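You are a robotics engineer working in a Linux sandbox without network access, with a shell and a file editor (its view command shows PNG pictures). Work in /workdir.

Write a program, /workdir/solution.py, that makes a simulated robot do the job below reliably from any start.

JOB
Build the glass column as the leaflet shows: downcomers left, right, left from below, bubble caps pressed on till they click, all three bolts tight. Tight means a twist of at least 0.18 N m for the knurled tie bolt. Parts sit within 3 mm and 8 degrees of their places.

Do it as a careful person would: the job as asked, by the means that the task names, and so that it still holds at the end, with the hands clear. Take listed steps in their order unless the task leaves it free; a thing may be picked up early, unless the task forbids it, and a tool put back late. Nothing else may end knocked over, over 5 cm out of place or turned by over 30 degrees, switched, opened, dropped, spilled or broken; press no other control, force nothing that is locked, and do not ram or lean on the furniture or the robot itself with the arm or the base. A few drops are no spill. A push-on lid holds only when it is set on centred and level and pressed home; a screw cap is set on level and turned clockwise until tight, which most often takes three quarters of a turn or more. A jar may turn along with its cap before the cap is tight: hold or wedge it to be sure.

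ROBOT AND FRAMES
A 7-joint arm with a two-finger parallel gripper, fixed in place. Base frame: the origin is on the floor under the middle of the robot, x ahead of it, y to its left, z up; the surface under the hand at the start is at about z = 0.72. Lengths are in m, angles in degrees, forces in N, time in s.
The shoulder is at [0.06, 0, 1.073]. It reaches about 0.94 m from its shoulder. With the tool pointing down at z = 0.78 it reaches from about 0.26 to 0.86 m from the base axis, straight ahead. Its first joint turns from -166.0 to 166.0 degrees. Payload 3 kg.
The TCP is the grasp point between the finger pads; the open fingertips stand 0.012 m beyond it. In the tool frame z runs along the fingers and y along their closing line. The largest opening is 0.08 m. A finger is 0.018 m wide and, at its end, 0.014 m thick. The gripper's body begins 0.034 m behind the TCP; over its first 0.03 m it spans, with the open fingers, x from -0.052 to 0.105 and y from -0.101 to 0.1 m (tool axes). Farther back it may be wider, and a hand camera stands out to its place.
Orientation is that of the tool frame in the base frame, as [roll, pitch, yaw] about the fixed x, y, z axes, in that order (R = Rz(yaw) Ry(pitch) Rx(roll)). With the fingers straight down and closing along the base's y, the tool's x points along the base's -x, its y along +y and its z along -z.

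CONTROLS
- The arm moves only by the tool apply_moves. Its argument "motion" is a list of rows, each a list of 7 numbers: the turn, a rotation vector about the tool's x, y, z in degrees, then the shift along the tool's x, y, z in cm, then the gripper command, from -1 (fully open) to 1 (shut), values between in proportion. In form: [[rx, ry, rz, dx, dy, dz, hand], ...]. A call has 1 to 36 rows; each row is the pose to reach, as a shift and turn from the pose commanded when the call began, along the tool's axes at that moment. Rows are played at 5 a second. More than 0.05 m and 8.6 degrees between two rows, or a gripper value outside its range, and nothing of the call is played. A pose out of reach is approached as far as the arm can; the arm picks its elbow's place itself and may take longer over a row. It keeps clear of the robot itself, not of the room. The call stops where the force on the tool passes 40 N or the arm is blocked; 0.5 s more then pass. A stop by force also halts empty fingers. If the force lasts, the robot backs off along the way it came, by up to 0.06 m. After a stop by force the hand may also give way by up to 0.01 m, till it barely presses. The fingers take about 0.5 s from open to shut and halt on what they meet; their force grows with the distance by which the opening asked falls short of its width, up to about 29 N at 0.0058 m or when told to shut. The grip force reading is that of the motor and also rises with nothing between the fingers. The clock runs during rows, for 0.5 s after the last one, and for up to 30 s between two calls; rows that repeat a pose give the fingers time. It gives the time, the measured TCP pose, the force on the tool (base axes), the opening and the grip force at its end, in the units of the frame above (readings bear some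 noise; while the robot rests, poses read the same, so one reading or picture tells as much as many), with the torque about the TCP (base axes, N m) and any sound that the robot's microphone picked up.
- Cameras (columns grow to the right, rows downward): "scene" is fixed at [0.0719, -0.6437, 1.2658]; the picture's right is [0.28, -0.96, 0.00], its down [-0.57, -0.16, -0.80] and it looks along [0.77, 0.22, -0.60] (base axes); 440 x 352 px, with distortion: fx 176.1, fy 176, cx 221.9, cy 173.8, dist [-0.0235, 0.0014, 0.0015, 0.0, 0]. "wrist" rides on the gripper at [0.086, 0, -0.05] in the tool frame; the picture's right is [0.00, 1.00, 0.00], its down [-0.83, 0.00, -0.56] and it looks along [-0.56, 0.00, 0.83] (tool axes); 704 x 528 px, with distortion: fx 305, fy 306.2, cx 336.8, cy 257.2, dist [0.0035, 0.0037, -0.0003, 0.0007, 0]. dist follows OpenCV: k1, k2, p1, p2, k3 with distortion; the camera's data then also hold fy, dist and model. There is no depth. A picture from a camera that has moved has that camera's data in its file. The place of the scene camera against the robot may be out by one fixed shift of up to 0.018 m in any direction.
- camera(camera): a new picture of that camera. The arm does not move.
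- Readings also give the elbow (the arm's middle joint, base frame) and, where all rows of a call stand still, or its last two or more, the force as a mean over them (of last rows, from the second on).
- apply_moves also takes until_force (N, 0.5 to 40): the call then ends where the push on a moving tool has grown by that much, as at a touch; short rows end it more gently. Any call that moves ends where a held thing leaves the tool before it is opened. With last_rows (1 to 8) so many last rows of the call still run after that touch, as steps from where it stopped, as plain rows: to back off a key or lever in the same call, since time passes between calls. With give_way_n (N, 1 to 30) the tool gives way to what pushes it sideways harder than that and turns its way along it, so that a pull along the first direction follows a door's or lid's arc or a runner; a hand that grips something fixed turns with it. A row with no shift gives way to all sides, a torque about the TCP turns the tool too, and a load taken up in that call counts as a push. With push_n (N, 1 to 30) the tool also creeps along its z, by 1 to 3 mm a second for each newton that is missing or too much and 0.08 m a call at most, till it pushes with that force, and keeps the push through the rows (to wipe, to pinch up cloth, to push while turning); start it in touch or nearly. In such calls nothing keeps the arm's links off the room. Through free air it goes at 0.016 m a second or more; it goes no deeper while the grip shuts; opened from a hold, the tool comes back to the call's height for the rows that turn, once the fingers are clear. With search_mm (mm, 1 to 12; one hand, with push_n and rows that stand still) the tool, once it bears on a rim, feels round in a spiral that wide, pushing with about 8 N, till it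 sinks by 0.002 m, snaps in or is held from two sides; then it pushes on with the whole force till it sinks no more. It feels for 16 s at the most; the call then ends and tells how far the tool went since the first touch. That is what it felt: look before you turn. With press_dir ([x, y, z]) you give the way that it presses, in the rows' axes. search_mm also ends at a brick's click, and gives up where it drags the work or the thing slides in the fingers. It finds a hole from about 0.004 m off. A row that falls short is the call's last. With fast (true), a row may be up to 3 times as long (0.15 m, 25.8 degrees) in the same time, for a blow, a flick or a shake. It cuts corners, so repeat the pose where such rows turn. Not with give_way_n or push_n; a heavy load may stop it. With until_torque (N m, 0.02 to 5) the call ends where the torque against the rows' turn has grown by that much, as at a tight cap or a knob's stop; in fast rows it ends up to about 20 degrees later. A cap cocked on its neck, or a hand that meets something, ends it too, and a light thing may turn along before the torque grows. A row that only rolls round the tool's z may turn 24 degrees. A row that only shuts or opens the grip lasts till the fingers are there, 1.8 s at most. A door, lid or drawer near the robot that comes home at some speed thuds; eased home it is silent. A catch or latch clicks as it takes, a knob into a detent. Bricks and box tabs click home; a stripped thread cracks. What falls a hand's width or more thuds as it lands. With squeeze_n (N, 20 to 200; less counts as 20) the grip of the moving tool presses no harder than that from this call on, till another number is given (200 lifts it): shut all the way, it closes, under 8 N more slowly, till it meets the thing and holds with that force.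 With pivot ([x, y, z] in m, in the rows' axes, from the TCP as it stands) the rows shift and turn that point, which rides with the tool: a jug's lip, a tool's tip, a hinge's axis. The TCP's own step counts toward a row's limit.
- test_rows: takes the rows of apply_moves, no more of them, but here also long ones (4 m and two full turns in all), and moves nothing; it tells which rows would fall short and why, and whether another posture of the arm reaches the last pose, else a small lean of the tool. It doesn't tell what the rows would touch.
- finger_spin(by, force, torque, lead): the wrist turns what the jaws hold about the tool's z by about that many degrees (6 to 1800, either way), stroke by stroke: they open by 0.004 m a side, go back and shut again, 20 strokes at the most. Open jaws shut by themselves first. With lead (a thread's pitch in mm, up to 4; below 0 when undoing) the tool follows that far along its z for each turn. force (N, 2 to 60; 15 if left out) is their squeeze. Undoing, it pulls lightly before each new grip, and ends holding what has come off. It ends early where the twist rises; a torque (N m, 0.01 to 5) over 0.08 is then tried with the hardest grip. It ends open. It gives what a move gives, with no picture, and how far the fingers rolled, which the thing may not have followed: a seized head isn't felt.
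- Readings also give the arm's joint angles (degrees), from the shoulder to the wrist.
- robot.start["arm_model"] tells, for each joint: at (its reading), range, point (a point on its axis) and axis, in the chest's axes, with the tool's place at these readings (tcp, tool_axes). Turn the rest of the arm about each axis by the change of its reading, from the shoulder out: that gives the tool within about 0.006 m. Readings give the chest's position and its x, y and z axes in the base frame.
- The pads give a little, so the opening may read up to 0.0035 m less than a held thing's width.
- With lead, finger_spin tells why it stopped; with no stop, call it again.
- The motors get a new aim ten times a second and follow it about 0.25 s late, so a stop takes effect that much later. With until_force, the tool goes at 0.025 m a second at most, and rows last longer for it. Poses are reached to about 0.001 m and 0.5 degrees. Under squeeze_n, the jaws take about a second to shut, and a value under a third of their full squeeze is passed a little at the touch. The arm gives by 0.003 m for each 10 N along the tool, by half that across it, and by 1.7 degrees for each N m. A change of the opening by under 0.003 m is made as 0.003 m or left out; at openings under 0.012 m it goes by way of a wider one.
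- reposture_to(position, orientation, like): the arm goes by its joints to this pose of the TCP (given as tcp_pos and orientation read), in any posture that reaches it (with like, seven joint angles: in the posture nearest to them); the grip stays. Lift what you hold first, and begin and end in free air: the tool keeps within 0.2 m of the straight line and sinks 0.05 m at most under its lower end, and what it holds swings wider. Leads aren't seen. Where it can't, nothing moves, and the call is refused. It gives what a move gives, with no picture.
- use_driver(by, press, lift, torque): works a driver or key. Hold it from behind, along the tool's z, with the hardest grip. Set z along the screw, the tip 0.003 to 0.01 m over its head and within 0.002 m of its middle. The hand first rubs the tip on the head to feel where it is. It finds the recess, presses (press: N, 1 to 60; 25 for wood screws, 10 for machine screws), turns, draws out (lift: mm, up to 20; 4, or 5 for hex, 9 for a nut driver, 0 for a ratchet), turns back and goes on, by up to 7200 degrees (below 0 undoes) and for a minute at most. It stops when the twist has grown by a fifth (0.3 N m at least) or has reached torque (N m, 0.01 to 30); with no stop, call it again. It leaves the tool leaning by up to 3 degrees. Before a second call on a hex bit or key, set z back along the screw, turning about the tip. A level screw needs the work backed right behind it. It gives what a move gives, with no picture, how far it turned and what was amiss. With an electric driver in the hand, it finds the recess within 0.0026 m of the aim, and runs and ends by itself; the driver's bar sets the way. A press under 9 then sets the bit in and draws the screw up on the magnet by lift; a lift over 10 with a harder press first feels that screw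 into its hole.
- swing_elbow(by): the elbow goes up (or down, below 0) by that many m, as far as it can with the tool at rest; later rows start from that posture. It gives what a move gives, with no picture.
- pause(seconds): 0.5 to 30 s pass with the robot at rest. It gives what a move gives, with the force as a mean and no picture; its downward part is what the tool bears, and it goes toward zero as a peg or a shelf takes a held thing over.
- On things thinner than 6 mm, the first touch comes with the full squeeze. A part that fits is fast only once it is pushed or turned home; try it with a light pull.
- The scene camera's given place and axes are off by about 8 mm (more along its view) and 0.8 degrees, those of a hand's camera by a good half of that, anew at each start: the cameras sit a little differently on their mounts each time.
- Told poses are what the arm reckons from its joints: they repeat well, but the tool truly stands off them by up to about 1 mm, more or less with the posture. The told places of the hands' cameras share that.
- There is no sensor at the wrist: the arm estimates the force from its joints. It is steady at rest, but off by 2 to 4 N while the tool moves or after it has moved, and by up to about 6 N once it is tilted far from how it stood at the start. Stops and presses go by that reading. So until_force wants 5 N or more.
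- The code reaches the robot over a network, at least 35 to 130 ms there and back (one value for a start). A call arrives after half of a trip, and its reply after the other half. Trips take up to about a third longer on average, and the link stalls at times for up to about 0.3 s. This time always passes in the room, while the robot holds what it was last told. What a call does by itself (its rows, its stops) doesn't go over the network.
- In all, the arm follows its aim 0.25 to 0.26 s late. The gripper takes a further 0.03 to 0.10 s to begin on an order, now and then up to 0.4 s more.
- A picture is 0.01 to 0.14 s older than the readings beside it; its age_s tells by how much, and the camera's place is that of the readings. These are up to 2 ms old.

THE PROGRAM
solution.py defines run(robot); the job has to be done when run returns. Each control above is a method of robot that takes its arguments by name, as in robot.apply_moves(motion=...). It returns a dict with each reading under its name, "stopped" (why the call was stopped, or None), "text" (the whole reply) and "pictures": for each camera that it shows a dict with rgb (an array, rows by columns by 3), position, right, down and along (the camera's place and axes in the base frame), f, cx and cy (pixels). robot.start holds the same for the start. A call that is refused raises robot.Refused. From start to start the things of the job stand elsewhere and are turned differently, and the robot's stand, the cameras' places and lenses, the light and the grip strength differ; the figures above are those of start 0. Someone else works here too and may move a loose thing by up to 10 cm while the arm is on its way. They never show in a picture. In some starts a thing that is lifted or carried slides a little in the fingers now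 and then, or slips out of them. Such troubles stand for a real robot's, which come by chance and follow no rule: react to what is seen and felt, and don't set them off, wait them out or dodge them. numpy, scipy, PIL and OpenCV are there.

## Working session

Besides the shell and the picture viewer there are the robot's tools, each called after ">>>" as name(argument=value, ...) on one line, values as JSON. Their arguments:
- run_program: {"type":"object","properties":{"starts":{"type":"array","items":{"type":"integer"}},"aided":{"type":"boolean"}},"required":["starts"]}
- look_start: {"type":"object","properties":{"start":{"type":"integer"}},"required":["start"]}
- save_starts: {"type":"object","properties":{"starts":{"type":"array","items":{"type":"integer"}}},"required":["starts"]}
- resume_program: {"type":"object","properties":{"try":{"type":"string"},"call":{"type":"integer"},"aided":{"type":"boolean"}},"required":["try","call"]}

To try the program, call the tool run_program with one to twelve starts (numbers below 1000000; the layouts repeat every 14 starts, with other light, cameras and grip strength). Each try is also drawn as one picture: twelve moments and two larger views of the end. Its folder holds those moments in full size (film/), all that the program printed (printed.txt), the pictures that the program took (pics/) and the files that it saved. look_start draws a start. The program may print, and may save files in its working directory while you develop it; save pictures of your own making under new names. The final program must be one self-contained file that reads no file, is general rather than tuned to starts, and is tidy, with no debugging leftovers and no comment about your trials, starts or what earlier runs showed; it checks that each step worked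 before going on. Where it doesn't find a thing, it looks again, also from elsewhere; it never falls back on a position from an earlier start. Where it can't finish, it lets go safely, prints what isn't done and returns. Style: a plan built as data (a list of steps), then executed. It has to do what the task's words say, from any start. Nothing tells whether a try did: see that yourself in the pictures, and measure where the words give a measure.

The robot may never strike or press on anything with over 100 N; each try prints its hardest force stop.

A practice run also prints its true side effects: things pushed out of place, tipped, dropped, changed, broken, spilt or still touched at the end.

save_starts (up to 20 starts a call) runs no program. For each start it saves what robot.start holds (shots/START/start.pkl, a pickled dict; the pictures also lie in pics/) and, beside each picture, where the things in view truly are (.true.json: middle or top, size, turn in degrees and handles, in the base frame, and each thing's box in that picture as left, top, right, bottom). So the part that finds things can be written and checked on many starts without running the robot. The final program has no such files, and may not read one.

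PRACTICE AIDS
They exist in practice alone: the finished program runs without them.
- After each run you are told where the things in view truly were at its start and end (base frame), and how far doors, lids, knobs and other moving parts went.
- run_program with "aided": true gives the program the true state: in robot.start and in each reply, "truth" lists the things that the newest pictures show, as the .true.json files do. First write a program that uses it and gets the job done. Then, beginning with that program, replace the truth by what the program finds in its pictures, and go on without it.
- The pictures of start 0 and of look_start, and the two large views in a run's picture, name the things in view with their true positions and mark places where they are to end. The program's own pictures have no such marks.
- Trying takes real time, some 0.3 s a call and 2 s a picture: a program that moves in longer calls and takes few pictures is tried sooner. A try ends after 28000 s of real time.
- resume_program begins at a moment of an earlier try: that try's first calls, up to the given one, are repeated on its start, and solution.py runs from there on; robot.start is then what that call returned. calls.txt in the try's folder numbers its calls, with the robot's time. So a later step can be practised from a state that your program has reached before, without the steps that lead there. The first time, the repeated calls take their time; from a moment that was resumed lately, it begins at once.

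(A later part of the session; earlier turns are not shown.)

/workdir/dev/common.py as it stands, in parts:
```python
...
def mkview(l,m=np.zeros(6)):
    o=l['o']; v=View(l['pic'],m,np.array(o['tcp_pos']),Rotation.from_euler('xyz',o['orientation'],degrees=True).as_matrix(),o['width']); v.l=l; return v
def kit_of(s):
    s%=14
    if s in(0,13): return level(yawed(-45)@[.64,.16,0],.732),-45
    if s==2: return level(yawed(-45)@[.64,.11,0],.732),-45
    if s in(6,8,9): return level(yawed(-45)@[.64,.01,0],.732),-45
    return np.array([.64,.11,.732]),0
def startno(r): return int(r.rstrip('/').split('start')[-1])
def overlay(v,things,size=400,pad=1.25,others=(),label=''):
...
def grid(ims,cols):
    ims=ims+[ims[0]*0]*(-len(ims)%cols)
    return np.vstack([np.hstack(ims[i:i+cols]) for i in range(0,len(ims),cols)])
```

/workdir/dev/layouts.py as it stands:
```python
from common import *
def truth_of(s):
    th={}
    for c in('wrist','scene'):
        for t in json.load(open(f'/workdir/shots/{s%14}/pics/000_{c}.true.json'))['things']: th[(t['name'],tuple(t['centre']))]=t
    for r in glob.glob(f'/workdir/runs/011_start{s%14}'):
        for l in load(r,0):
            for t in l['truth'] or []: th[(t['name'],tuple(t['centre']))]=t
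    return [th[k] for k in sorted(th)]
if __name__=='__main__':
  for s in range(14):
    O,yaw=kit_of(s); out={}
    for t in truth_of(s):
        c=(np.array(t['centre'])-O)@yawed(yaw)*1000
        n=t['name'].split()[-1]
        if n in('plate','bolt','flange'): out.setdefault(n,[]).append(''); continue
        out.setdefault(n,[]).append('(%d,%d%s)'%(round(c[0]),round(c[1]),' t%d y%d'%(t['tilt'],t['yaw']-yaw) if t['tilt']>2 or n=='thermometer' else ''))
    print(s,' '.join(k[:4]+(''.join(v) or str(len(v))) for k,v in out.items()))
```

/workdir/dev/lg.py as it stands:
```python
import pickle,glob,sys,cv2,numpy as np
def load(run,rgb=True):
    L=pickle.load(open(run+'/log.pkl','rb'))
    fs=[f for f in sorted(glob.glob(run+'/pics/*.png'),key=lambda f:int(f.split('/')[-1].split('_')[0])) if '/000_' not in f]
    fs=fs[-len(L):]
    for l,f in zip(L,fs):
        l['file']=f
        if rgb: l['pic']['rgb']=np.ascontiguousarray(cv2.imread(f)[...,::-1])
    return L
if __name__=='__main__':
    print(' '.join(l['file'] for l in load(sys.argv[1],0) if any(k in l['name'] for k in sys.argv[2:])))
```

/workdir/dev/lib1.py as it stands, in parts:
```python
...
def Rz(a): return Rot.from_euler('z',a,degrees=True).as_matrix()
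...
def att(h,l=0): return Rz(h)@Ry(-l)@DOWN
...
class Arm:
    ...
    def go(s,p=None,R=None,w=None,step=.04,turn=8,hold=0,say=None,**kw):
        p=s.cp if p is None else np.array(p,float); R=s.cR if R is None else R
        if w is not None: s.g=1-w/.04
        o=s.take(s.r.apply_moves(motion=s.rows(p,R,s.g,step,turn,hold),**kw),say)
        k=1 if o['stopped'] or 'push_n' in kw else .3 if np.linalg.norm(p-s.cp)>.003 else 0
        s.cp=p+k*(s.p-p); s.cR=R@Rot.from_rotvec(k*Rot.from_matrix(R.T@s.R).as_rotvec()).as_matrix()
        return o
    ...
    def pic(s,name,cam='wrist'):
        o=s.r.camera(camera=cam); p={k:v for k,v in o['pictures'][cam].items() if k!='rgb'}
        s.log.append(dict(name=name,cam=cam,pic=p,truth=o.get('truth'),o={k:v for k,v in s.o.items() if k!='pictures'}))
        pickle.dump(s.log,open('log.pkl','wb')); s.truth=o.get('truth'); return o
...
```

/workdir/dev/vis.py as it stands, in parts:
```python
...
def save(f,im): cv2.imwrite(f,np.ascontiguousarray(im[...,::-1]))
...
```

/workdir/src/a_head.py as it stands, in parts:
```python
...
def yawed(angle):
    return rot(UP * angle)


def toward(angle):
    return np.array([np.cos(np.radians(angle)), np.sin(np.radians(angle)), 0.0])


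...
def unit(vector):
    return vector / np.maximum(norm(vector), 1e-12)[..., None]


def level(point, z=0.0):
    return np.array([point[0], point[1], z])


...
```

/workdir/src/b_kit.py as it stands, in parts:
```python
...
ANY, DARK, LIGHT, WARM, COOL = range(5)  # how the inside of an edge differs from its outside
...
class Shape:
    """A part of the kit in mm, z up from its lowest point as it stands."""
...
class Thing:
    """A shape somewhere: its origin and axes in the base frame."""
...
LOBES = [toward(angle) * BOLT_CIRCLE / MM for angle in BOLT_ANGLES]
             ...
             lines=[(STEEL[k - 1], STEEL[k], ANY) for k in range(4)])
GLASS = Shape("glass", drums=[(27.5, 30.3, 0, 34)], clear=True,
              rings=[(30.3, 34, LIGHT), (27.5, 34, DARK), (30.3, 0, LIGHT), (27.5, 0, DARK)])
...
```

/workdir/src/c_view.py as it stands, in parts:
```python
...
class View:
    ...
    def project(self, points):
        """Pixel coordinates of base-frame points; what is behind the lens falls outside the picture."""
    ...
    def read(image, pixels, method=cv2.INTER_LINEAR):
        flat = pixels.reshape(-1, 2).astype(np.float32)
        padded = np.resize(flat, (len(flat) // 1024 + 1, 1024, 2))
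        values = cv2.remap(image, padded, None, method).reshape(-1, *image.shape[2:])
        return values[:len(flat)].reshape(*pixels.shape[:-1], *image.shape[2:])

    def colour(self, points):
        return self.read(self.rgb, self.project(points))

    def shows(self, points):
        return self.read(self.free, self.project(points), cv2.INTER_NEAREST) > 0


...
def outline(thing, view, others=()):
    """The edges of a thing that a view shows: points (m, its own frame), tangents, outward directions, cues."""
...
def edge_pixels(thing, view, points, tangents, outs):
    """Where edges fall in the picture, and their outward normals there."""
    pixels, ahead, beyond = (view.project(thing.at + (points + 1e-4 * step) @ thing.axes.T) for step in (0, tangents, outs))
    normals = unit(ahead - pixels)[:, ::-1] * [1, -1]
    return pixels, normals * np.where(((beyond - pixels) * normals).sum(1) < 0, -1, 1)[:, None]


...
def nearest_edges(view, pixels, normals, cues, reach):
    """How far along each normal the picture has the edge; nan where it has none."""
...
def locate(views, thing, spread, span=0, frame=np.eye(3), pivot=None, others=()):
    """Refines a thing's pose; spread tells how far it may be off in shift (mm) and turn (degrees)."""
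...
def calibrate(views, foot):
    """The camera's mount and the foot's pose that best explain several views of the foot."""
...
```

View /tmp/o.png

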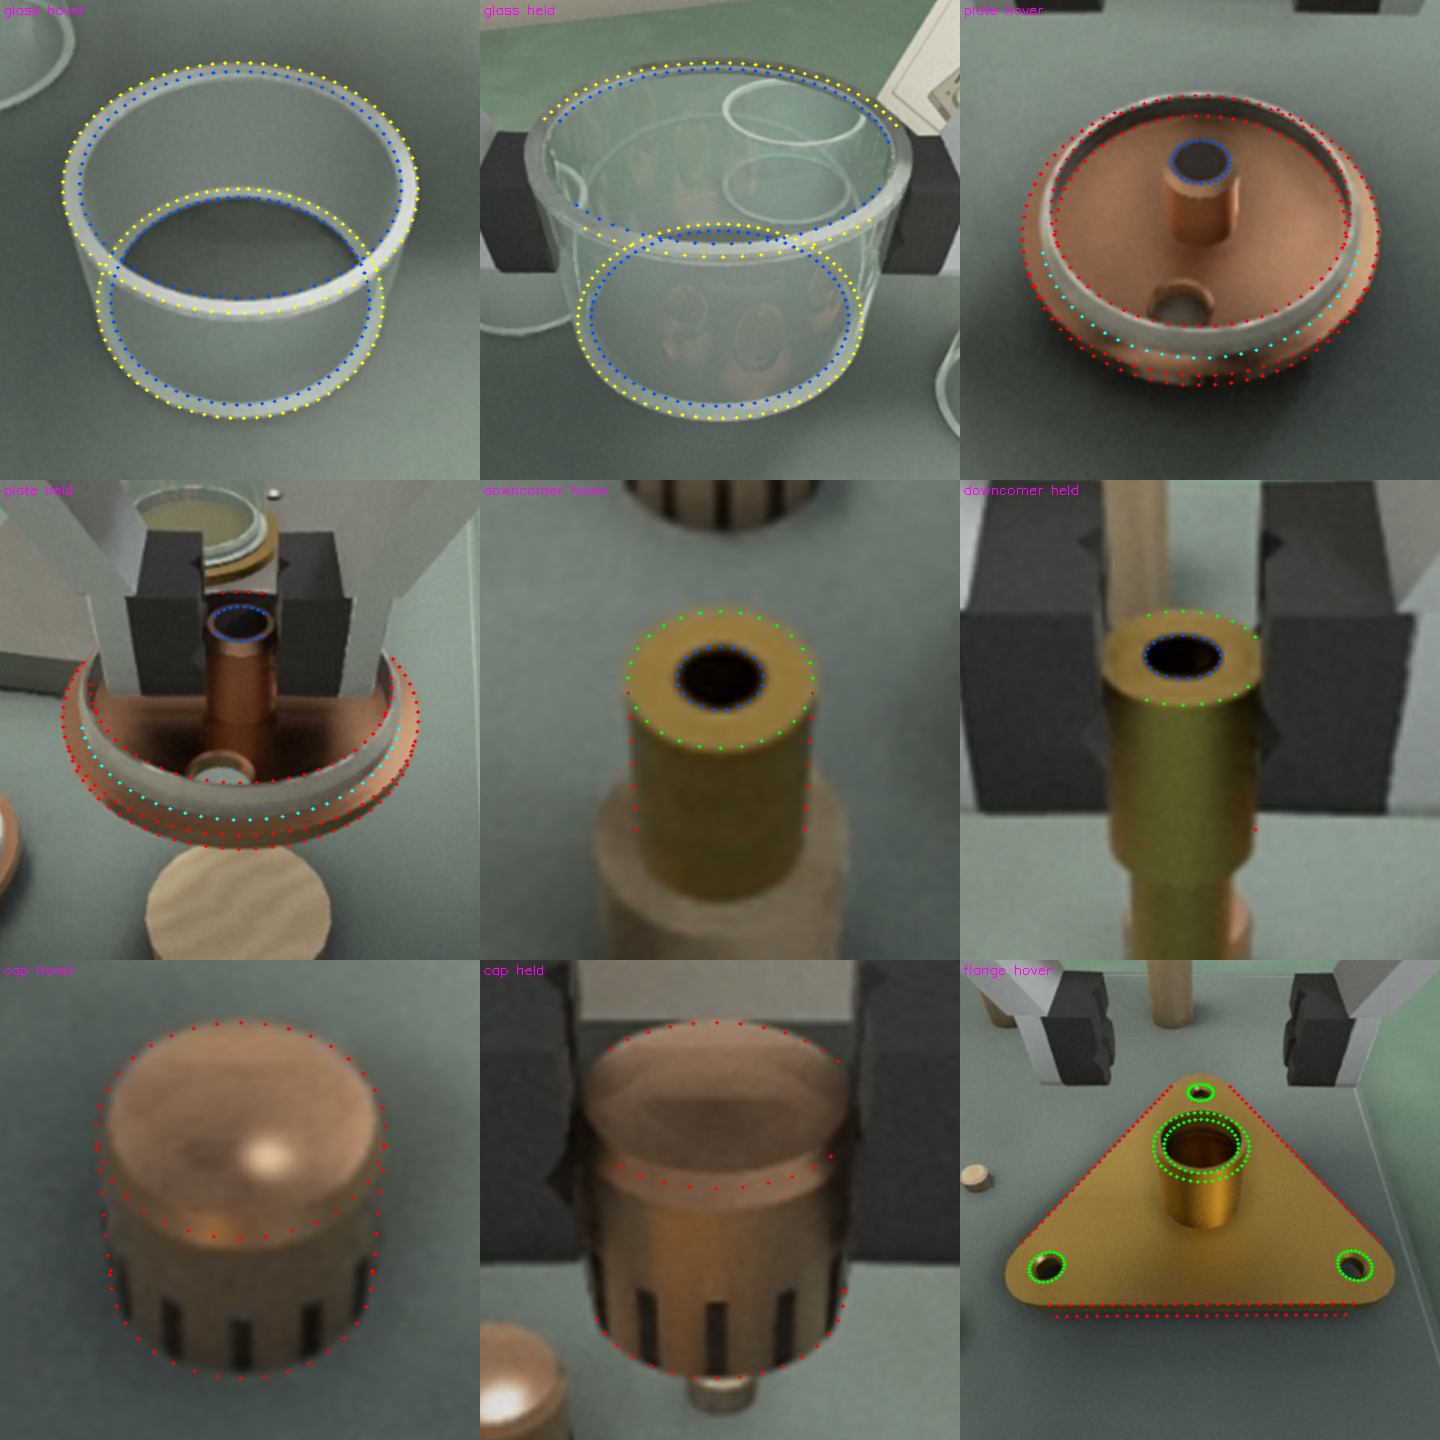

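```bash
cd /workdir && cat dev/lib1.py > solution.py && cat >> solution.py <<'E'
def run(robot):
    a=Arm(robot)
    T=robot.start['truth']
    fl=[t for t in T if 'flange' in t['name']][0]; yaw=fl['yaw']+90; K=Rz(yaw)
    O=np.array([*fl['centre'][:2],0])-K@[.008,-.345,0]
    def view(name,u,v,z,h,l):
        a.go(O+K@[u,v,z],att(yaw+h,l),hold=1); a.pic(name)
    def up(): a.go([*a.cp[:2],.95])
    a.go(O+K@[-.1,0,1.05],att(yaw,0))
    view('calib',-.02,0,.93,0,0)
    view('calib',.02,0,.83,0,0)
    view('calib',0,-.02,.83,-90,0)
    view('calib',-.03,0,.85,0,15)
    view('calib',0,.02,.83,90,0)
    view('calib',0,.02,.83,90,-25)
    view('calib',-.02,0,.83,170,0)
    hs=[170,90,0,-90]
    jobs=[('glass',.025,.27,.80),('plate',-.05,.17,.79),('cap',-.017,-.116,.79),('downcomer',-.045,-.205,.795),('flange',-.005,-.345,.81),('thermo',-.112,-.237,.80),('bolt',.13,-.16,.945)]
    if yaw<-20: jobs=[('thermo',-.141,-.167,.79)]
    for n,u,v,z in jobs:
        up(); a.go(O+K@[u,v,.95])
        for h in hs: view(n,u,v,z,h,0)
        hs=hs[::-1]
E
```

```text
(no output)
```

>>> run_program(starts=[12,0], aided=true)

```text
start 12: the program ran to its end; ended at 118 s after 85 calls; force stops 0; side effects: none; picture: runs/012_start12/film.png
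truly, at the start (base frame, m): sight glass middle [0.765, 0.475, 0.749], turned -90.0 degrees; bubble plate middle [0.77, 0.28, 0.75], turned 90.0 degrees; brass downcomer middle [0.595, -0.04, 0.75], turned -90.0 degrees; sight glass middle [0.765, 0.38, 0.749], turned -90.0 degrees; bubble plate middle [0.68, 0.28, 0.75], turned -90.0 degrees; brass downcomer middle [0.595, -0.095, 0.75], turned -90.0 degrees; sight glass middle [0.68, 0.458, 0.749], turned -1.0 degrees; bubble plate middle [0.59, 0.28, 0.75], turned 90.0 degrees; brass downcomer middle [0.595, -0.15, 0.75], turned -90.0 degrees; sight glass middle [0.665, 0.38, 0.749], turned -90.0 degrees; three-lobed head flange middle [0.648, -0.235, 0.757], turned -90.0 degrees; dial thermometer middle [0.528, -0.127, 0.751], turned -59.0 degrees; bubble cap middle [0.623, -0.006, 0.741], turned 30.0 degrees; bubble cap middle [0.655, -0.095, 0.741], turned -90.0 degrees; bubble cap middle [0.672, -0.149, 0.741], turned -35.0 degrees; knurled tie bolt middle [0.77, -0.05, 0.821], turned -90.0 degrees
truly, at the end (base frame, m): sight glass middle [0.765, 0.475, 0.749], turned -90.0 degrees; bubble plate middle [0.77, 0.28, 0.75], turned 90.0 degrees; brass downcomer middle [0.595, -0.04, 0.75], turned -90.0 degrees; sight glass middle [0.765, 0.38, 0.749], turned -90.0 degrees; bubble plate middle [0.68, 0.28, 0.75], turned -90.0 degrees; brass downcomer middle [0.595, -0.095, 0.75], turned -90.0 degrees; sight glass middle [0.68, 0.458, 0.749], turned -1.0 degrees; bubble plate middle [0.59, 0.28, 0.75], turned 90.0 degrees; brass downcomer middle [0.595, -0.15, 0.75], turned -90.0 degrees; sight glass middle [0.665, 0.38, 0.749], turned -90.0 degrees; three-lobed head flange middle [0.648, -0.235, 0.757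], turned -90.0 degrees; dial thermometer middle [0.528, -0.127, 0.751], turned -59.0 degrees; bubble cap middle [0.623, -0.006, 0.741], turned 30.0 degrees; bubble cap middle [0.655, -0.095, 0.741], turned -90.0 degrees; bubble cap middle [0.672, -0.149, 0.741], turned -35.0 degrees; knurled tie bolt middle [0.77, -0.05, 0.821], turned -90.0 degrees

start 0: the program ran to its end; ended at 34 s after 25 calls; force stops 0; side effects: none; picture: runs/012_start0/film.png
truly, at the start (base frame, m): sight glass middle [0.933, -0.145, 0.749], turned -14.0 degrees; bubble plate middle [0.778, -0.311, 0.75], turned 45.0 degrees; brass downcomer middle [0.444, -0.414, 0.748], turned -86.0 degrees; sight glass middle [0.845, -0.237, 0.749], turned -135.0 degrees; bubble plate middle [0.714, -0.247, 0.75], turned -135.0 degrees; brass downcomer middle [0.389, -0.453, 0.75], turned -135.0 degrees; sight glass middle [0.841, -0.054, 0.749], turned -159.0 degrees; bubble plate middle [0.651, -0.184, 0.75], turned 45.0 degrees; brass downcomer middle [0.35, -0.491, 0.75], turned -135.0 degrees; sight glass middle [0.765, -0.115, 0.749], turned -105.0 degrees; three-lobed head flange middle [0.327, -0.589, 0.757], turned -135.0 degrees; dial thermometer middle [0.348, -0.358, 0.736], turned 160.0 degrees; bubble cap middle [0.51, -0.47, 0.741], turned -129.0 degrees; bubble cap middle [0.431, -0.495, 0.741], turned -135.0 degrees; bubble cap middle [0.413, -0.611, 0.741], turned 65.0 degrees; knurled tie bolt middle [0.545, -0.544, 0.821], turned -135.0 degrees
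truly, at the end (base frame, m): sight glass middle [0.933, -0.145, 0.749], turned -14.0 degrees; bubble plate middle [0.778, -0.311, 0.75], turned 45.0 degrees; brass downcomer middle [0.444, -0.414, 0.748], turned -86.0 degrees; sight glass middle [0.845, -0.237, 0.749], turned -135.0 degrees; bubble plate middle [0.714, -0.247, 0.75], turned -135.0 degrees; brass downcomer middle [0.389, -0.453, 0.75], turned -135.0 degrees; sight glass middle [0.841, -0.054, 0.749], turned -159.0 degrees; bubble plate middle [0.651, -0.184, 0.75], turned 45.0 degrees; brass downcomer middle [0.35, -0.491, 0.75], turned -135.0 degrees; sight glass middle [0.765, -0.115, 0.749], turned -105.0 degrees; three-lobed head flange middle [0.327, -0.589, 0.757], turned -135.0 degrees; dial thermometer middle [0.348, -0.358, 0.736], turned 160.0 degrees; bubble cap middle [0.51, -0.47, 0.741], turned -129.0 degrees; bubble cap middle [0.431, -0.495, 0.741], turned -135.0 degrees; bubble cap middle [0.413, -0.611, 0.741], turned 65.0 degrees; knurled tie bolt middle [0.545, -0.544, 0.821], turned -135.0 degrees
```

```bash
cd /workdir/dev && cat > t_dim.py <<'E'
from common import *
SH=dict(glass=GLASS,plate=PLATE,downcomer=DOWNCOMER,cap=CAP,flange=FLANGE,bolt=BOLT,thermo=THERMOMETER)
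L=load('../runs/012_start12'); O,yaw=kit_of(12)
V=[mkview(l) for l in L if l['name']=='calib']
m,f=calibrate(V,Thing(FOOT,O+0.,yawed(yaw))); print(m,(f.at-O)*1000,f.score)
P=dict(glass=(.025,.27,0),plate=(-.05,.17,.007),cap=(-.017,-.116,0),downcomer=(-.045,-.205,.002),flange=(-.005,-.345,.007),thermo=(-.112,-.237,0),bolt=(.13,-.16,0))
ims=[]
for n in sys.argv[1:]:
    V=[mkview(l,m) for l in L if l['name']==n]; t0=Thing(SH[n],O+P[n],yawed(90 if n=='plate' else 0))
    t1=locate(V,t0,[3,3,2,0,0,1 if n in('flange','plate') else 0],span=4)
    print(n,(t1.at-t0.at)*1000,'%.2f'%t1.score, 'single:',[((locate([v],t1,[3,3,0,0,0,0]).at-t1.at)@v.tool*1000)[:2].round(2).tolist() for v in V])
    for r in SH[n].rings:
        def fit(rad):
            sh=replace(SH[n],rings=[(rad,)+tuple(r[1:])],sides=[],lines=[])
            t=locate(V,replace(t1,shape=sh),[0,0,3,0,0,0]); e=[]
            for v in V:
                p,ta,ou,cu=outline(t,v)
                if len(p)>3: px,no=edge_pixels(t,v,p,ta,ou); e+=list(np.minimum(np.nan_to_num(abs(nearest_edges(v,px,no,cu,2)),nan=1),1))
            return np.mean(e) if e else 9,rad,r[1]+(t.at[2]-t0.at[2]-(f.at[2]-O[2]))*1000
        print('   ',r[:3],'-> err %.2f r %.2f z %.2f'%min(fit(r[0]+d) for d in np.arange(-1.2,1.21,.1)))
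    ims+=[overlay(v,[t1],size=360,label=n,pad=1.35) for v in V]
save('/tmp/o.png',grid(ims,4))
E
python t_dim.py glass plate cap downcomer >/tmp/a; cat /tmp/a; python t_dim.py flange thermo bolt plate | grep -v '^\[' | head -14
```

```text
[ 1.86 -1.35  6.89 -0.02 -0.18 -0.06] [ 0.66 -0.78  0.55] 0.8879587894397939
glass [ 0.97 -0.77  0.53] 0.41 single: [[-1.17, -0.26], [-0.71, 0.08], [-0.45, -0.16], [-1.01, -0.0]]
    (30.3, 34, 2) -> err 0.49 r 29.50 z 34.07
    (27.5, 34, 1) -> err 0.54 r 27.20 z 34.15
    (30.3, 0, 2) -> err 0.45 r 29.70 z 1.51
    (27.5, 0, 1) -> err 0.47 r 26.80 z 1.37
plate [ 0.81 -0.86  0.84] 0.65 single: [[-0.15, 0.02], [0.14, -0.17], [-0.11, -0.12], [-0.1, -0.18]]
    (30, 8, 3) -> err 0.61 r 30.00 z 8.22
    (30, 5, 3) -> err 0.45 r 29.60 z 4.54
    (27, 8, 4) -> err 0.29 r 26.60 z 8.41
    (24.5, 8, 3) -> err 0.25 r 25.00 z 7.94
    (24.5, 13, 3) -> err 0.51 r 24.50 z 13.06
    (4.5, 22, 1) -> err 0.56 r 4.30 z 22.31
cap [ 0.65 -0.95  0.06] 0.53 single: [[0.2, -0.13], [-0.24, 0.38], [-0.16, -0.13], [-0.14, -0.17]]
    (10, 16, 3) -> err 0.60 r 9.00 z 16.60
    (10, 0, 3) -> err 0.27 r 9.70 z 0.03
downcomer [ 0.66 -0.9   0.56] 0.96 single: [[-0.07, -0.11], [0.15, -0.15], [0.03, -0.12], [-0.03, -0.3]]
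    (6, 32, 0) -> err 0.30 r 6.10 z 31.99
    (2.8, 32, 1) -> err 0.30 r 2.80 z 32.02
flange [ 0.91 -0.91 -0.5 ] 0.34 single: [[-0.02, 0.06], [0.08, -0.42], [-0.02, -0.81], [0.4, -0.52]]
    (13.5, 36, 0) -> err 0.70 r 12.30 z 35.11
    (10.5, 36, 0) -> err 0.57 r 11.10 z 36.05
    (5, 13, 0) -> err 0.57 r 4.50 z 10.00
    (5, 13, 0) -> err 0.47 r 4.40 z 10.28
    (5, 13, 0) -> err 0.65 r 4.70 z 10.33
thermo [ 0.48 -0.26  0.18] 0.41 single: [[-1.26, -0.33], [-0.89, -0.85], [-0.57, -0.07], [-0.75, 0.09]]
    (19.5, 38, 2) -> err 0.54 r 19.10 z 37.93
    (21, 24, 0) -> err 0.61 r 20.60 z 25.03
bolt [ 0.88 -1.03 -0.02] 0.70 single: [[-0.07, -0.1], [0.07, -0.17], [0.27, -0.12], [-0.2, -0.18]]
    (13, 178, 1) -> err 0.63 r 12.80 z 177.61
    (13, 166, 1) -> err 0.35 r 12.60 z 166.81
plate [ 0.81 -0.86  0.84] 0.65 single: [[-0.15, 0.02], [0.14, -0.17], [-0.11, -0.12], [-0.1, -0.18]]
    (30, 8, 3) -> err 0.61 r 30.00 z 8.22
```

View /tmp/o.png

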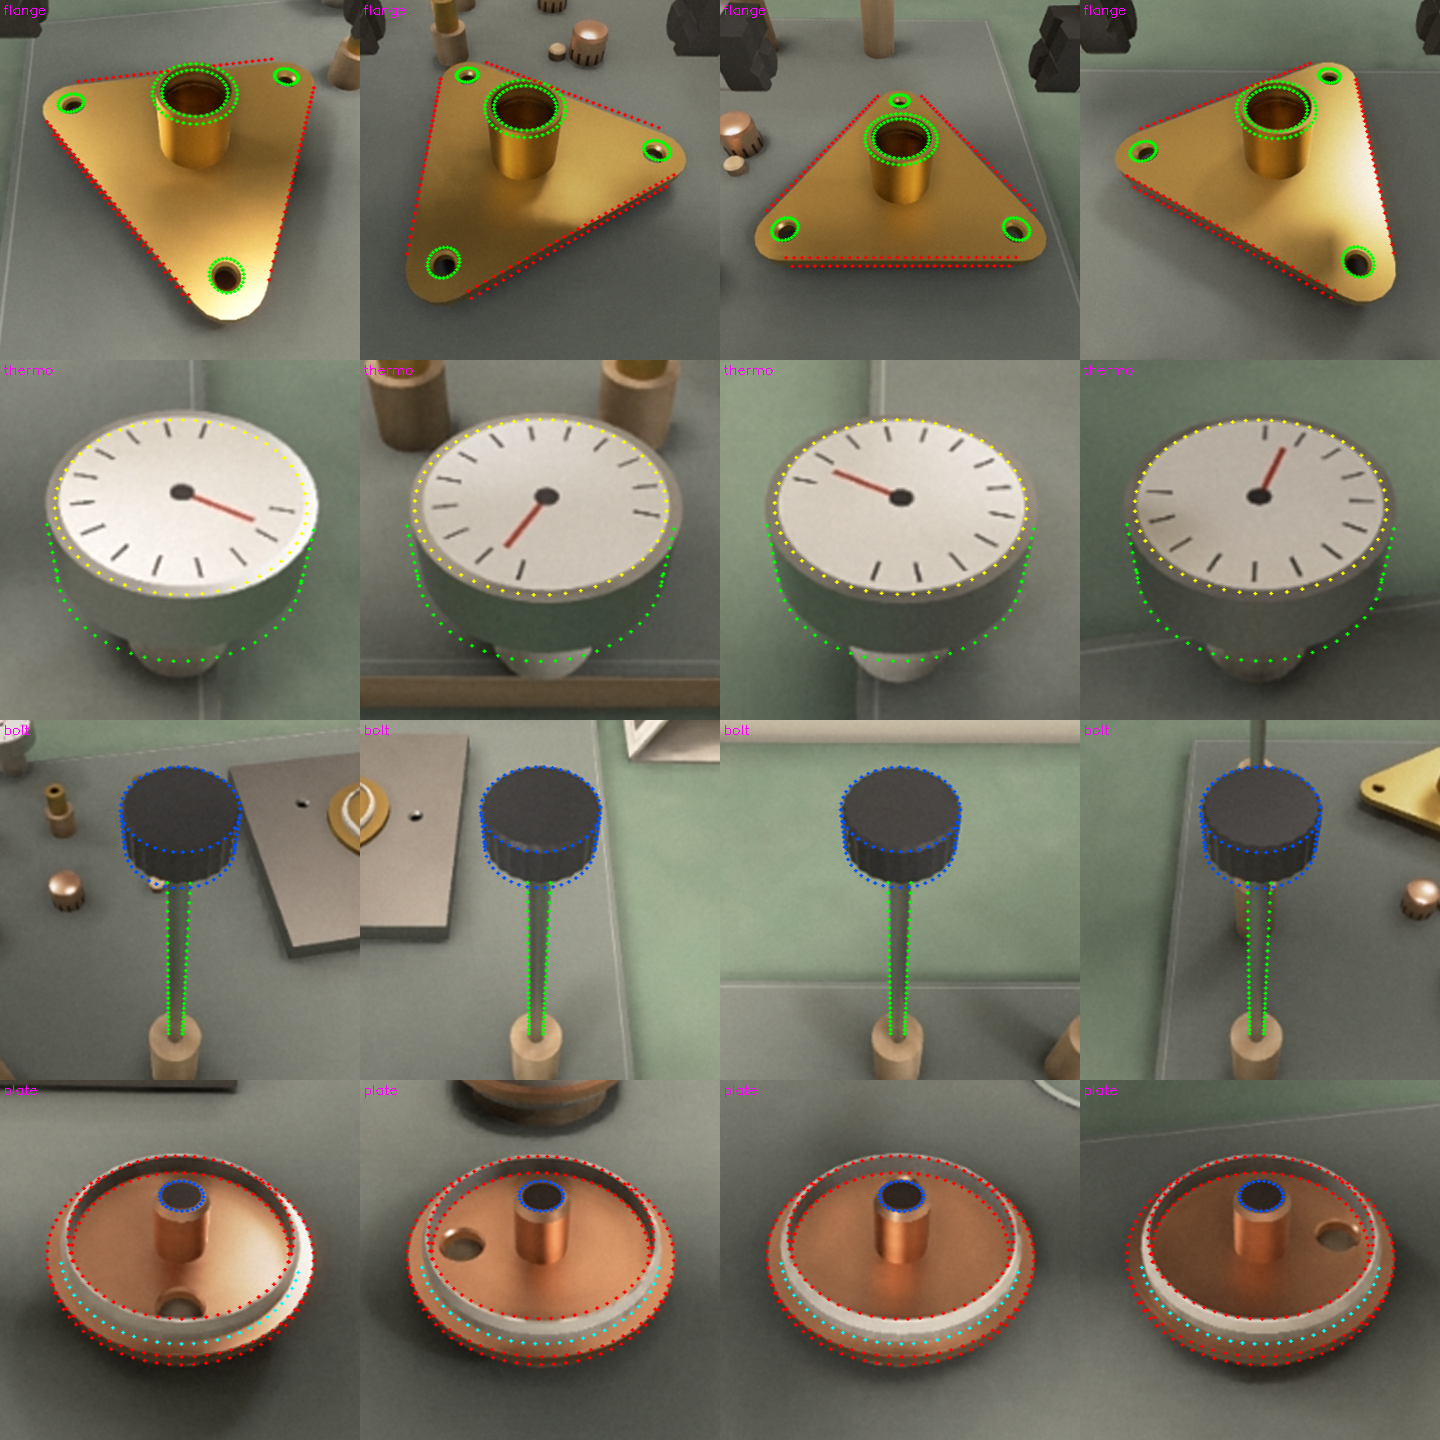

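```bash
cd /workdir/dev && python - <<'E'
from common import *
from vis import rect
L=load('../runs/012_start12'); O,yaw=kit_of(12)
V=[mkview(l) for l in L if l['name']=='calib']
m,f=calibrate(V,Thing(FOOT,O+0.,yawed(yaw)))
def crop(v,p,h,size=480):
    c=v.project(p); s=size/2/h
    M=np.array([[-s,0,size/2+s*c[0]],[0,-s,size/2+s*c[1]]]); return cv2.warpAffine(v.picture['rgb'],M,(size,size),flags=cv2.INTER_CUBIC)
ims=[crop(mkview(l,m),O+[.025,.27,.017],105) for l in L if l['name']=='glass'][:3]
L=load('../runs/012_start0'); O,yaw=kit_of(0)
ims+=[crop(mkview(l,m),np.array([0.348, -0.358, 0.736]),80) for l in L if l['name']=='thermo'][:3]
save('/tmp/o.png',grid(ims,3))
print([t for t in L[-1]['truth'] if 'thermo' in t['name']])
E
```

```text
[{'name': 'dial thermometer', 'centre': [0.348, -0.358, 0.736], 'size': [0.042, 0.042, 0.038], 'yaw': 160.0, 'tilt': 65, 'foot_top_z': [0.705, 0.766]}]
```

View /tmp/o.png

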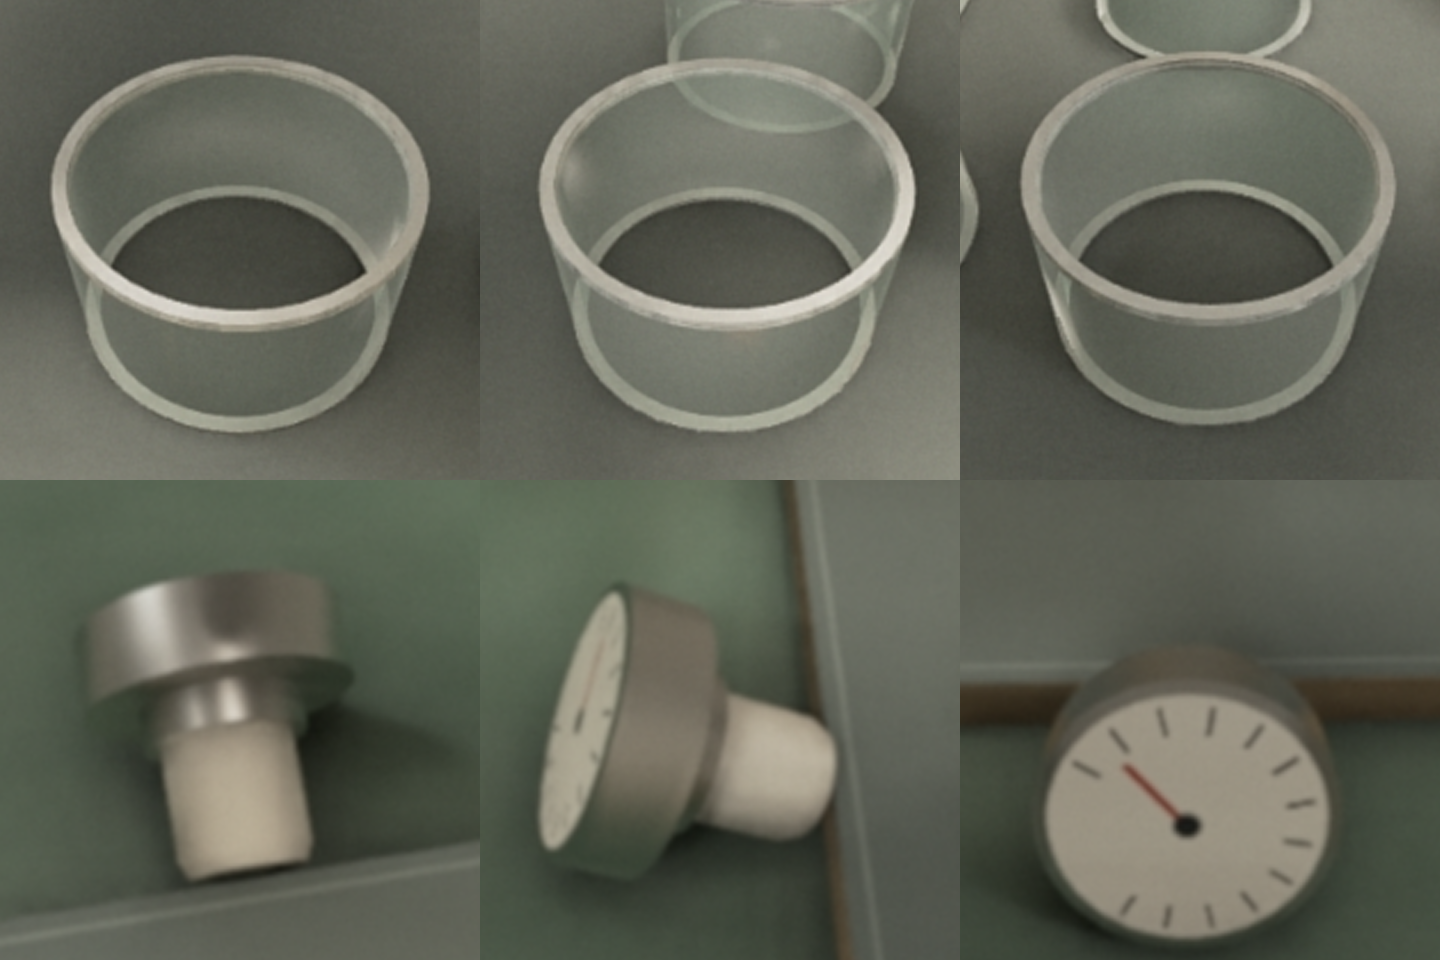

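```bash
cd /workdir && python - <<'E'
s=open('src/b_kit.py').read()
i=s.index('GLASS = Shape')
s=s[:i]+'''GLASS = Shape("glass", drums=[(27, 30, 0, 34)], clear=True,
              rings=[(29.8, 33.7, LIGHT), (27.1, 33.7, DARK), (29.8, 1, LIGHT), (26.9, 1, DARK)])
PLATE = Shape("plate", drums=[(24.9, 26.6, 0, 11), (24.7, 25.5, 11, 13), (0, 29.8, 5, 8), (0, 6, 8, 20.5), (0, 4.3, 20.5, 22)],
              rings=[(29.9, 8, WARM), (29.8, 5, WARM), (26.6, 8, COOL), (25, 8, WARM), (24.7, 13, WARM), (4.3, 22, DARK)])
DOWNCOMER = Shape("downcomer", drums=[(0, 4, 0, 16), (0, 6, 16, 32)],
                  rings=[(6, 32, ANY), (2.8, 32, DARK)], sides=[(6, 17, 31, WARM)])
CAP = Shape("cap", drums=[(0, 9.8, 0, 15), (0, 9, 15, 16.6), (0, 5, 16.6, 18)],
            rings=[(9.2, 16.6, WARM), (9.8, 0, WARM)], sides=[(9.9, 1, 15, WARM)])
FLANGE = Shape("flange", drums=[(0, 27, 0, 5), (0, 37, 5, 10), (10.5, 13.5, 10, 34.5), (11.2, 12.3, 34.5, 36)],
               rings=[(11.1, 36, ANY)] + [(4.5, 10, ANY, x, y) for x, y, _ in LOBES], sides=[(13.5, 11, 34, ANY)],
               lines=[(LOBES[k - 1] + 11 * toward(120 * k - 60) + UP * z, LOBES[k] + 11 * toward(120 * k - 60) + UP * z, cue)
                      for k in range(3) for z, cue in ((10, ANY),)])
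BOLT = Shape("bolt", drums=[(0, 3, 0, 166), (0, 12.7, 166, 178)],
             rings=[(12.8, 177.7, DARK), (12.7, 166.5, DARK)], sides=[(12.9, 167, 177, DARK), (3, 48, 160, ANY)])
THERMOMETER = Shape("thermometer", drums=[(0, 10, 0, 19), (0, 13, 19, 25), (0, 20.8, 25, 38)],
                    rings=[(19, 38, LIGHT), (20.8, 25, ANY)], sides=[(20.9, 26, 37, ANY), (10, 2, 18, LIGHT)])


'''
open('src/b_kit.py','w').write(s)
E
cd dev; python t_dim.py glass cap flange thermo
```

```text
[ 1.86 -1.35  6.89 -0.02 -0.18 -0.06] [ 0.66 -0.78  0.55] 0.8879587894397939
glass [ 0.81 -0.88  0.89] 0.84 single: [[-0.24, -0.36], [-0.04, -0.0], [0.1, -0.24], [-0.12, 0.27]]
    (29.8, 33.7, 2) -> err 0.44 r 29.50 z 34.01
    (27.1, 33.7, 1) -> err 0.49 r 27.20 z 34.08
    (29.8, 1, 2) -> err 0.39 r 29.70 z 1.48
    (26.9, 1, 1) -> err 0.41 r 26.70 z 1.33
cap [ 0.57 -0.92  0.46] 0.69 single: [[0.31, -0.24], [-0.11, 0.01], [-0.07, -0.12], [-0.16, -0.11]]
    (9.2, 16.6, 3) -> err 0.61 r 9.10 z 16.53
    (9.8, 0, 3) -> err 0.27 r 9.50 z -0.29
flange [ 0.63 -0.86  0.75] 0.51 single: [[0.13, -0.24], [-0.0, -0.03], [0.11, -0.08], [-0.4, -0.31]]
    (11.1, 36, 0) -> err 0.40 r 11.10 z 36.02
    (4.5, 10, 0) -> err 0.46 r 4.50 z 10.12
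    (4.5, 10, 0) -> err 0.44 r 4.50 z 10.14
    (4.5, 10, 0) -> err 0.38 r 4.50 z 10.16
thermo [ 0.51 -0.75  0.77] 0.77 single: [[-0.13, -0.19], [0.14, -0.33], [-0.09, -0.04], [0.15, -0.37]]
    (19, 38, 2) -> err 0.45 r 18.90 z 38.22
    (20.8, 25, 0) -> err 0.52 r 20.70 z 25.60
```

View /tmp/o.png

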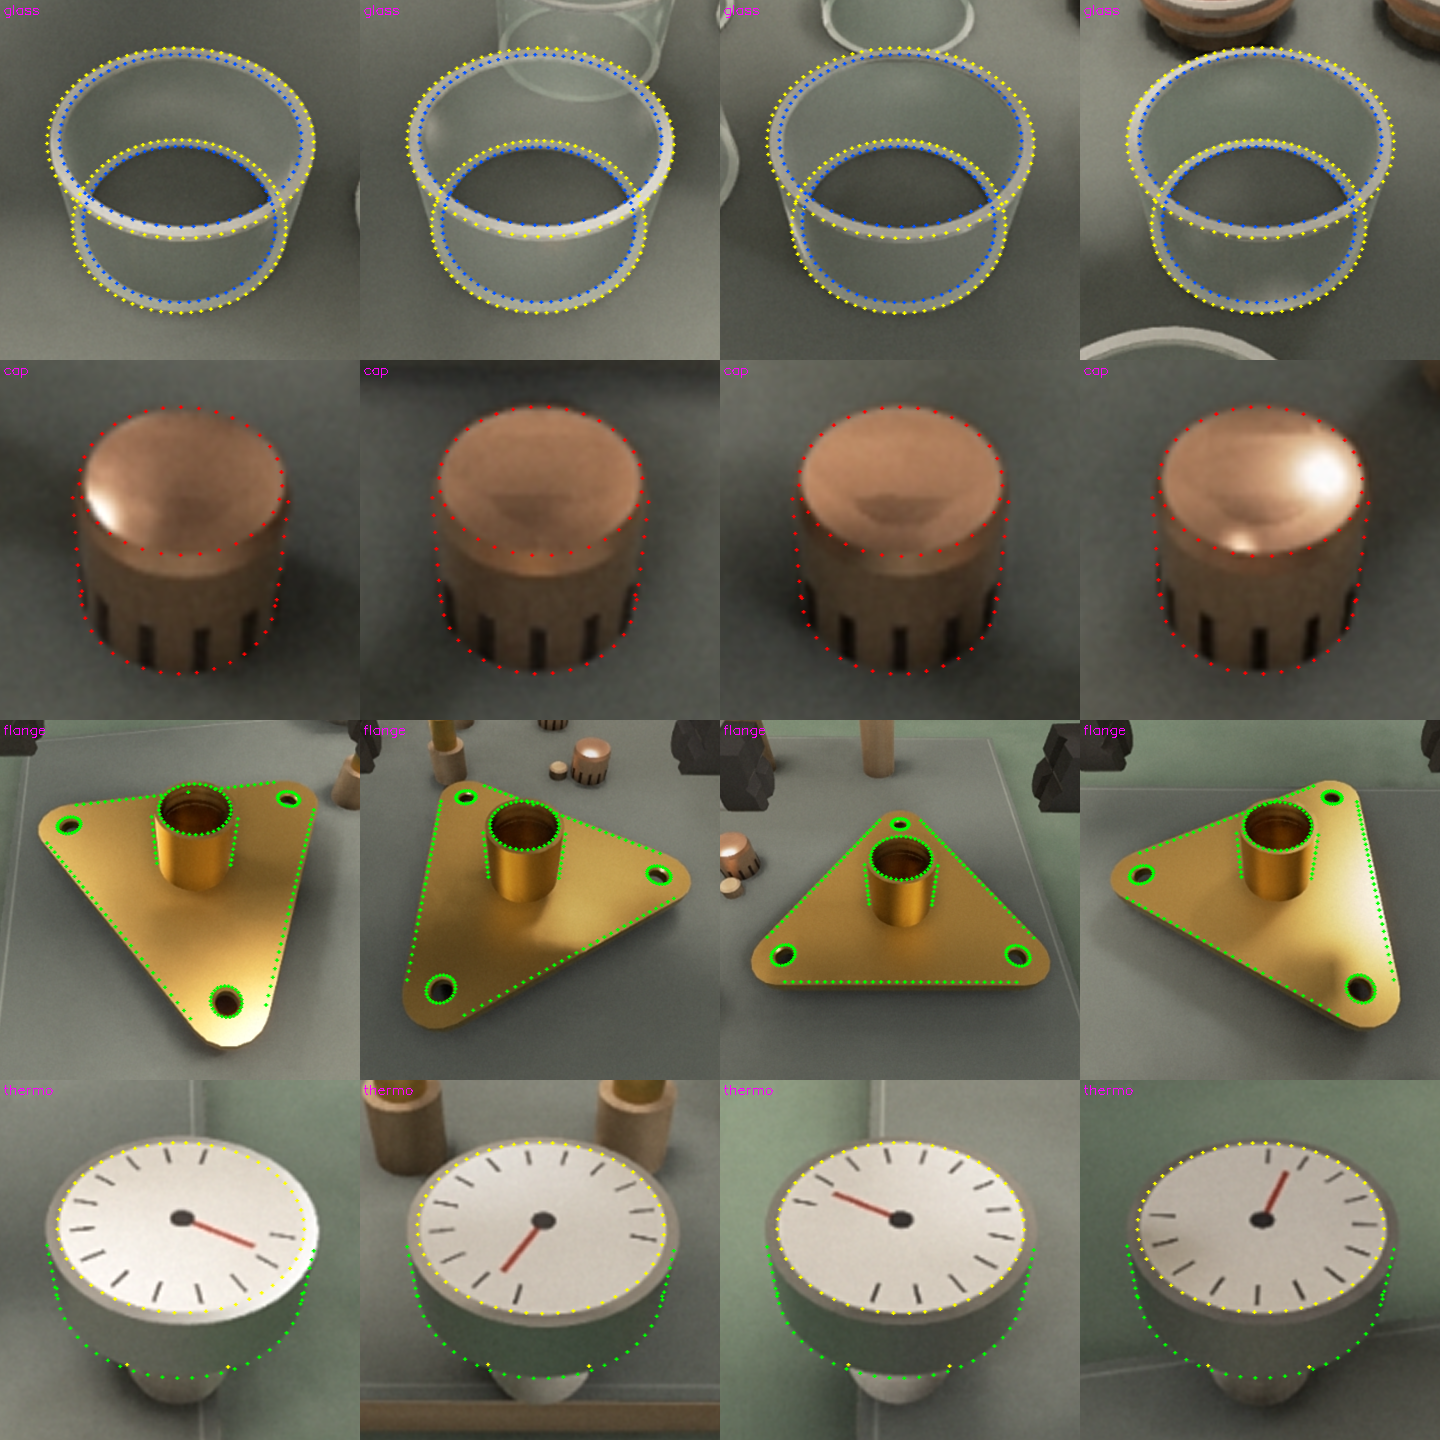

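```bash
cd /workdir/dev && python - <<'E'
from common import *
from layouts import truth_of
C=pickle.load(open('cal.pkl','rb'))
for r in sorted(glob.glob('../runs/011_*')):
    s=startno(r); O,yaw=kit_of(s); m,fa,fy=C[s]; K=yawed(yaw)
    V=[mkview(l,m) for l in load(r) if l['name']=='survey']; d=fa-O
    def col(c,r0,r1):
        v=max(V,key=lambda v:v.shows(c[None])[0]*unit(v.eye-c)[2])
        P=np.array([c+toward(a)*q*MM for a in range(0,360,15) for q in np.linspace(r0,r1,3)])
        B=fa+np.array([[u,w,0] for u in np.linspace(-.11,.17,12) for w in np.linspace(-.4,.4,30)])@K.T; B=B[v.shows(B)]
        bg=np.median(v.colour(B),0); x=np.log((v.colour(P)+5)/(bg+5))
        return '%3d,%3d,%3d'%tuple(100*np.median(np.c_[x[:,0]-x[:,1],x[:,1]-x[:,2],x.mean(1)],0)),bg
    T=truth_of(s); out=[]
    def top(n,k=0): t=[t for t in T if n in t['name']][k]; return level(t['centre'],t['foot_top_z'][1])+d
    print(s,'cap',col(top('cap'),2,7)[0],'|',col(top('cap',1),2,7)[0],'dc',col(top('down'),4,5)[0],'|',col(top('down',1),4,5)[0],'pl',col(top('plate')-UP*.014,10,20)[0],'fl',col(fa+K@[-.005,-.345,.017],20,33)[0],'ft',col(fa+UP*.02,5,20)[0],'cup',col(fa+K@[.13,0,.02],11.5,13.5)[0],'th',col(top('ther'),4,14)[0],col(top('cap'),2,7)[1].astype(int),col(top('glass'),2,7)[1].astype(int))
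E
```

```text
0 cap  27, 15, 12 |  25, 12, 24 dc  11, 32, 44 |  23, 42, -6 pl  39, 24,-41 fl  26, 57,  1 ft  24, 54, 19 cup  20, 18,-18 th   6,  0, 16 [113 114 100] [108 111  98]
1 cap  27, 15, 22 |  28, 16, 12 dc   8, 14, 54 |  24, 43, -3 pl  39, 23,-45 fl  26, 55,  4 ft  21, 53, 22 cup  20, 18,-26 th   5, -7, 64 [109 113 102] [117 122 110]
11 cap  23, 10, 31 |  23, 12, 26 dc   9, 16, 48 |  24, 43,-12 pl  38, 22,-54 fl  25, 54,  3 ft  21, 53, 23 cup  19, 17,-27 th   7,  0,  8 [115 124 115] [111 120 112]
13 cap  19, 12, 29 |  24, 13, 21 dc   4,  8, 47 |  23, 43,-14 pl  38, 22,-50 fl  24, 54,  0 ft  17, 50, 19 cup  18, 15,-28 th   2, -3, 59 [144 143 136] [141 142 136]
2 cap  18,  9, 22 |  23, 11, 15 dc   2,  0, 50 |  20, 41,-19 pl  35, 23,-52 fl  23, 53, -8 ft  15, 47, 21 cup  19, 17,-35 th   3, -2, 26 [142 140 124] [144 142 126]
3 cap  19,  8, 19 |  20, 12, 16 dc   2, -3, 54 |  12, 35, 21 pl  37, 26,-66 fl  23, 56,-17 ft  17, 50, 19 cup  19, 20,-43 th   0,-13, 55 [128 123  96] [137 137 114]
4 cap  21, 11, 25 |  25, 11, 13 dc   5,  5, 56 |  21, 44,-19 pl  38, 24,-54 fl  24, 55, -3 ft  21, 53, 22 cup  19, 18,-28 th   2,-11, 69 [118 115  98] [120 120 104]
5 cap  27, 12, 27 |  24, 11, 23 dc   8, 15, 50 |  25, 44, -8 pl  38, 23,-42 fl  26, 54,  2 ft  23, 55, 18 cup  20, 17,-20 th   6, -8, 64 [120 126 111] [126 130 114]
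6 cap  26, 14, 23 |  27, 15, 25 dc  20, 40, 26 |  24, 42,  5 pl  38, 23,-35 fl  27, 56,  3 ft  22, 52, 22 cup  18, 17,-20 th   6, -5, 66 [103 109 101] [112 119 110]
9 cap  26, 14, 19 |  28, 15, 21 dc  12, 34, 38 |  23, 43, -2 pl  38, 24,-36 fl  26, 57, -1 ft  25, 55, 18 cup  19, 20,-29 th   2, -7, 71 [116 115  98] [116 115  98]
```

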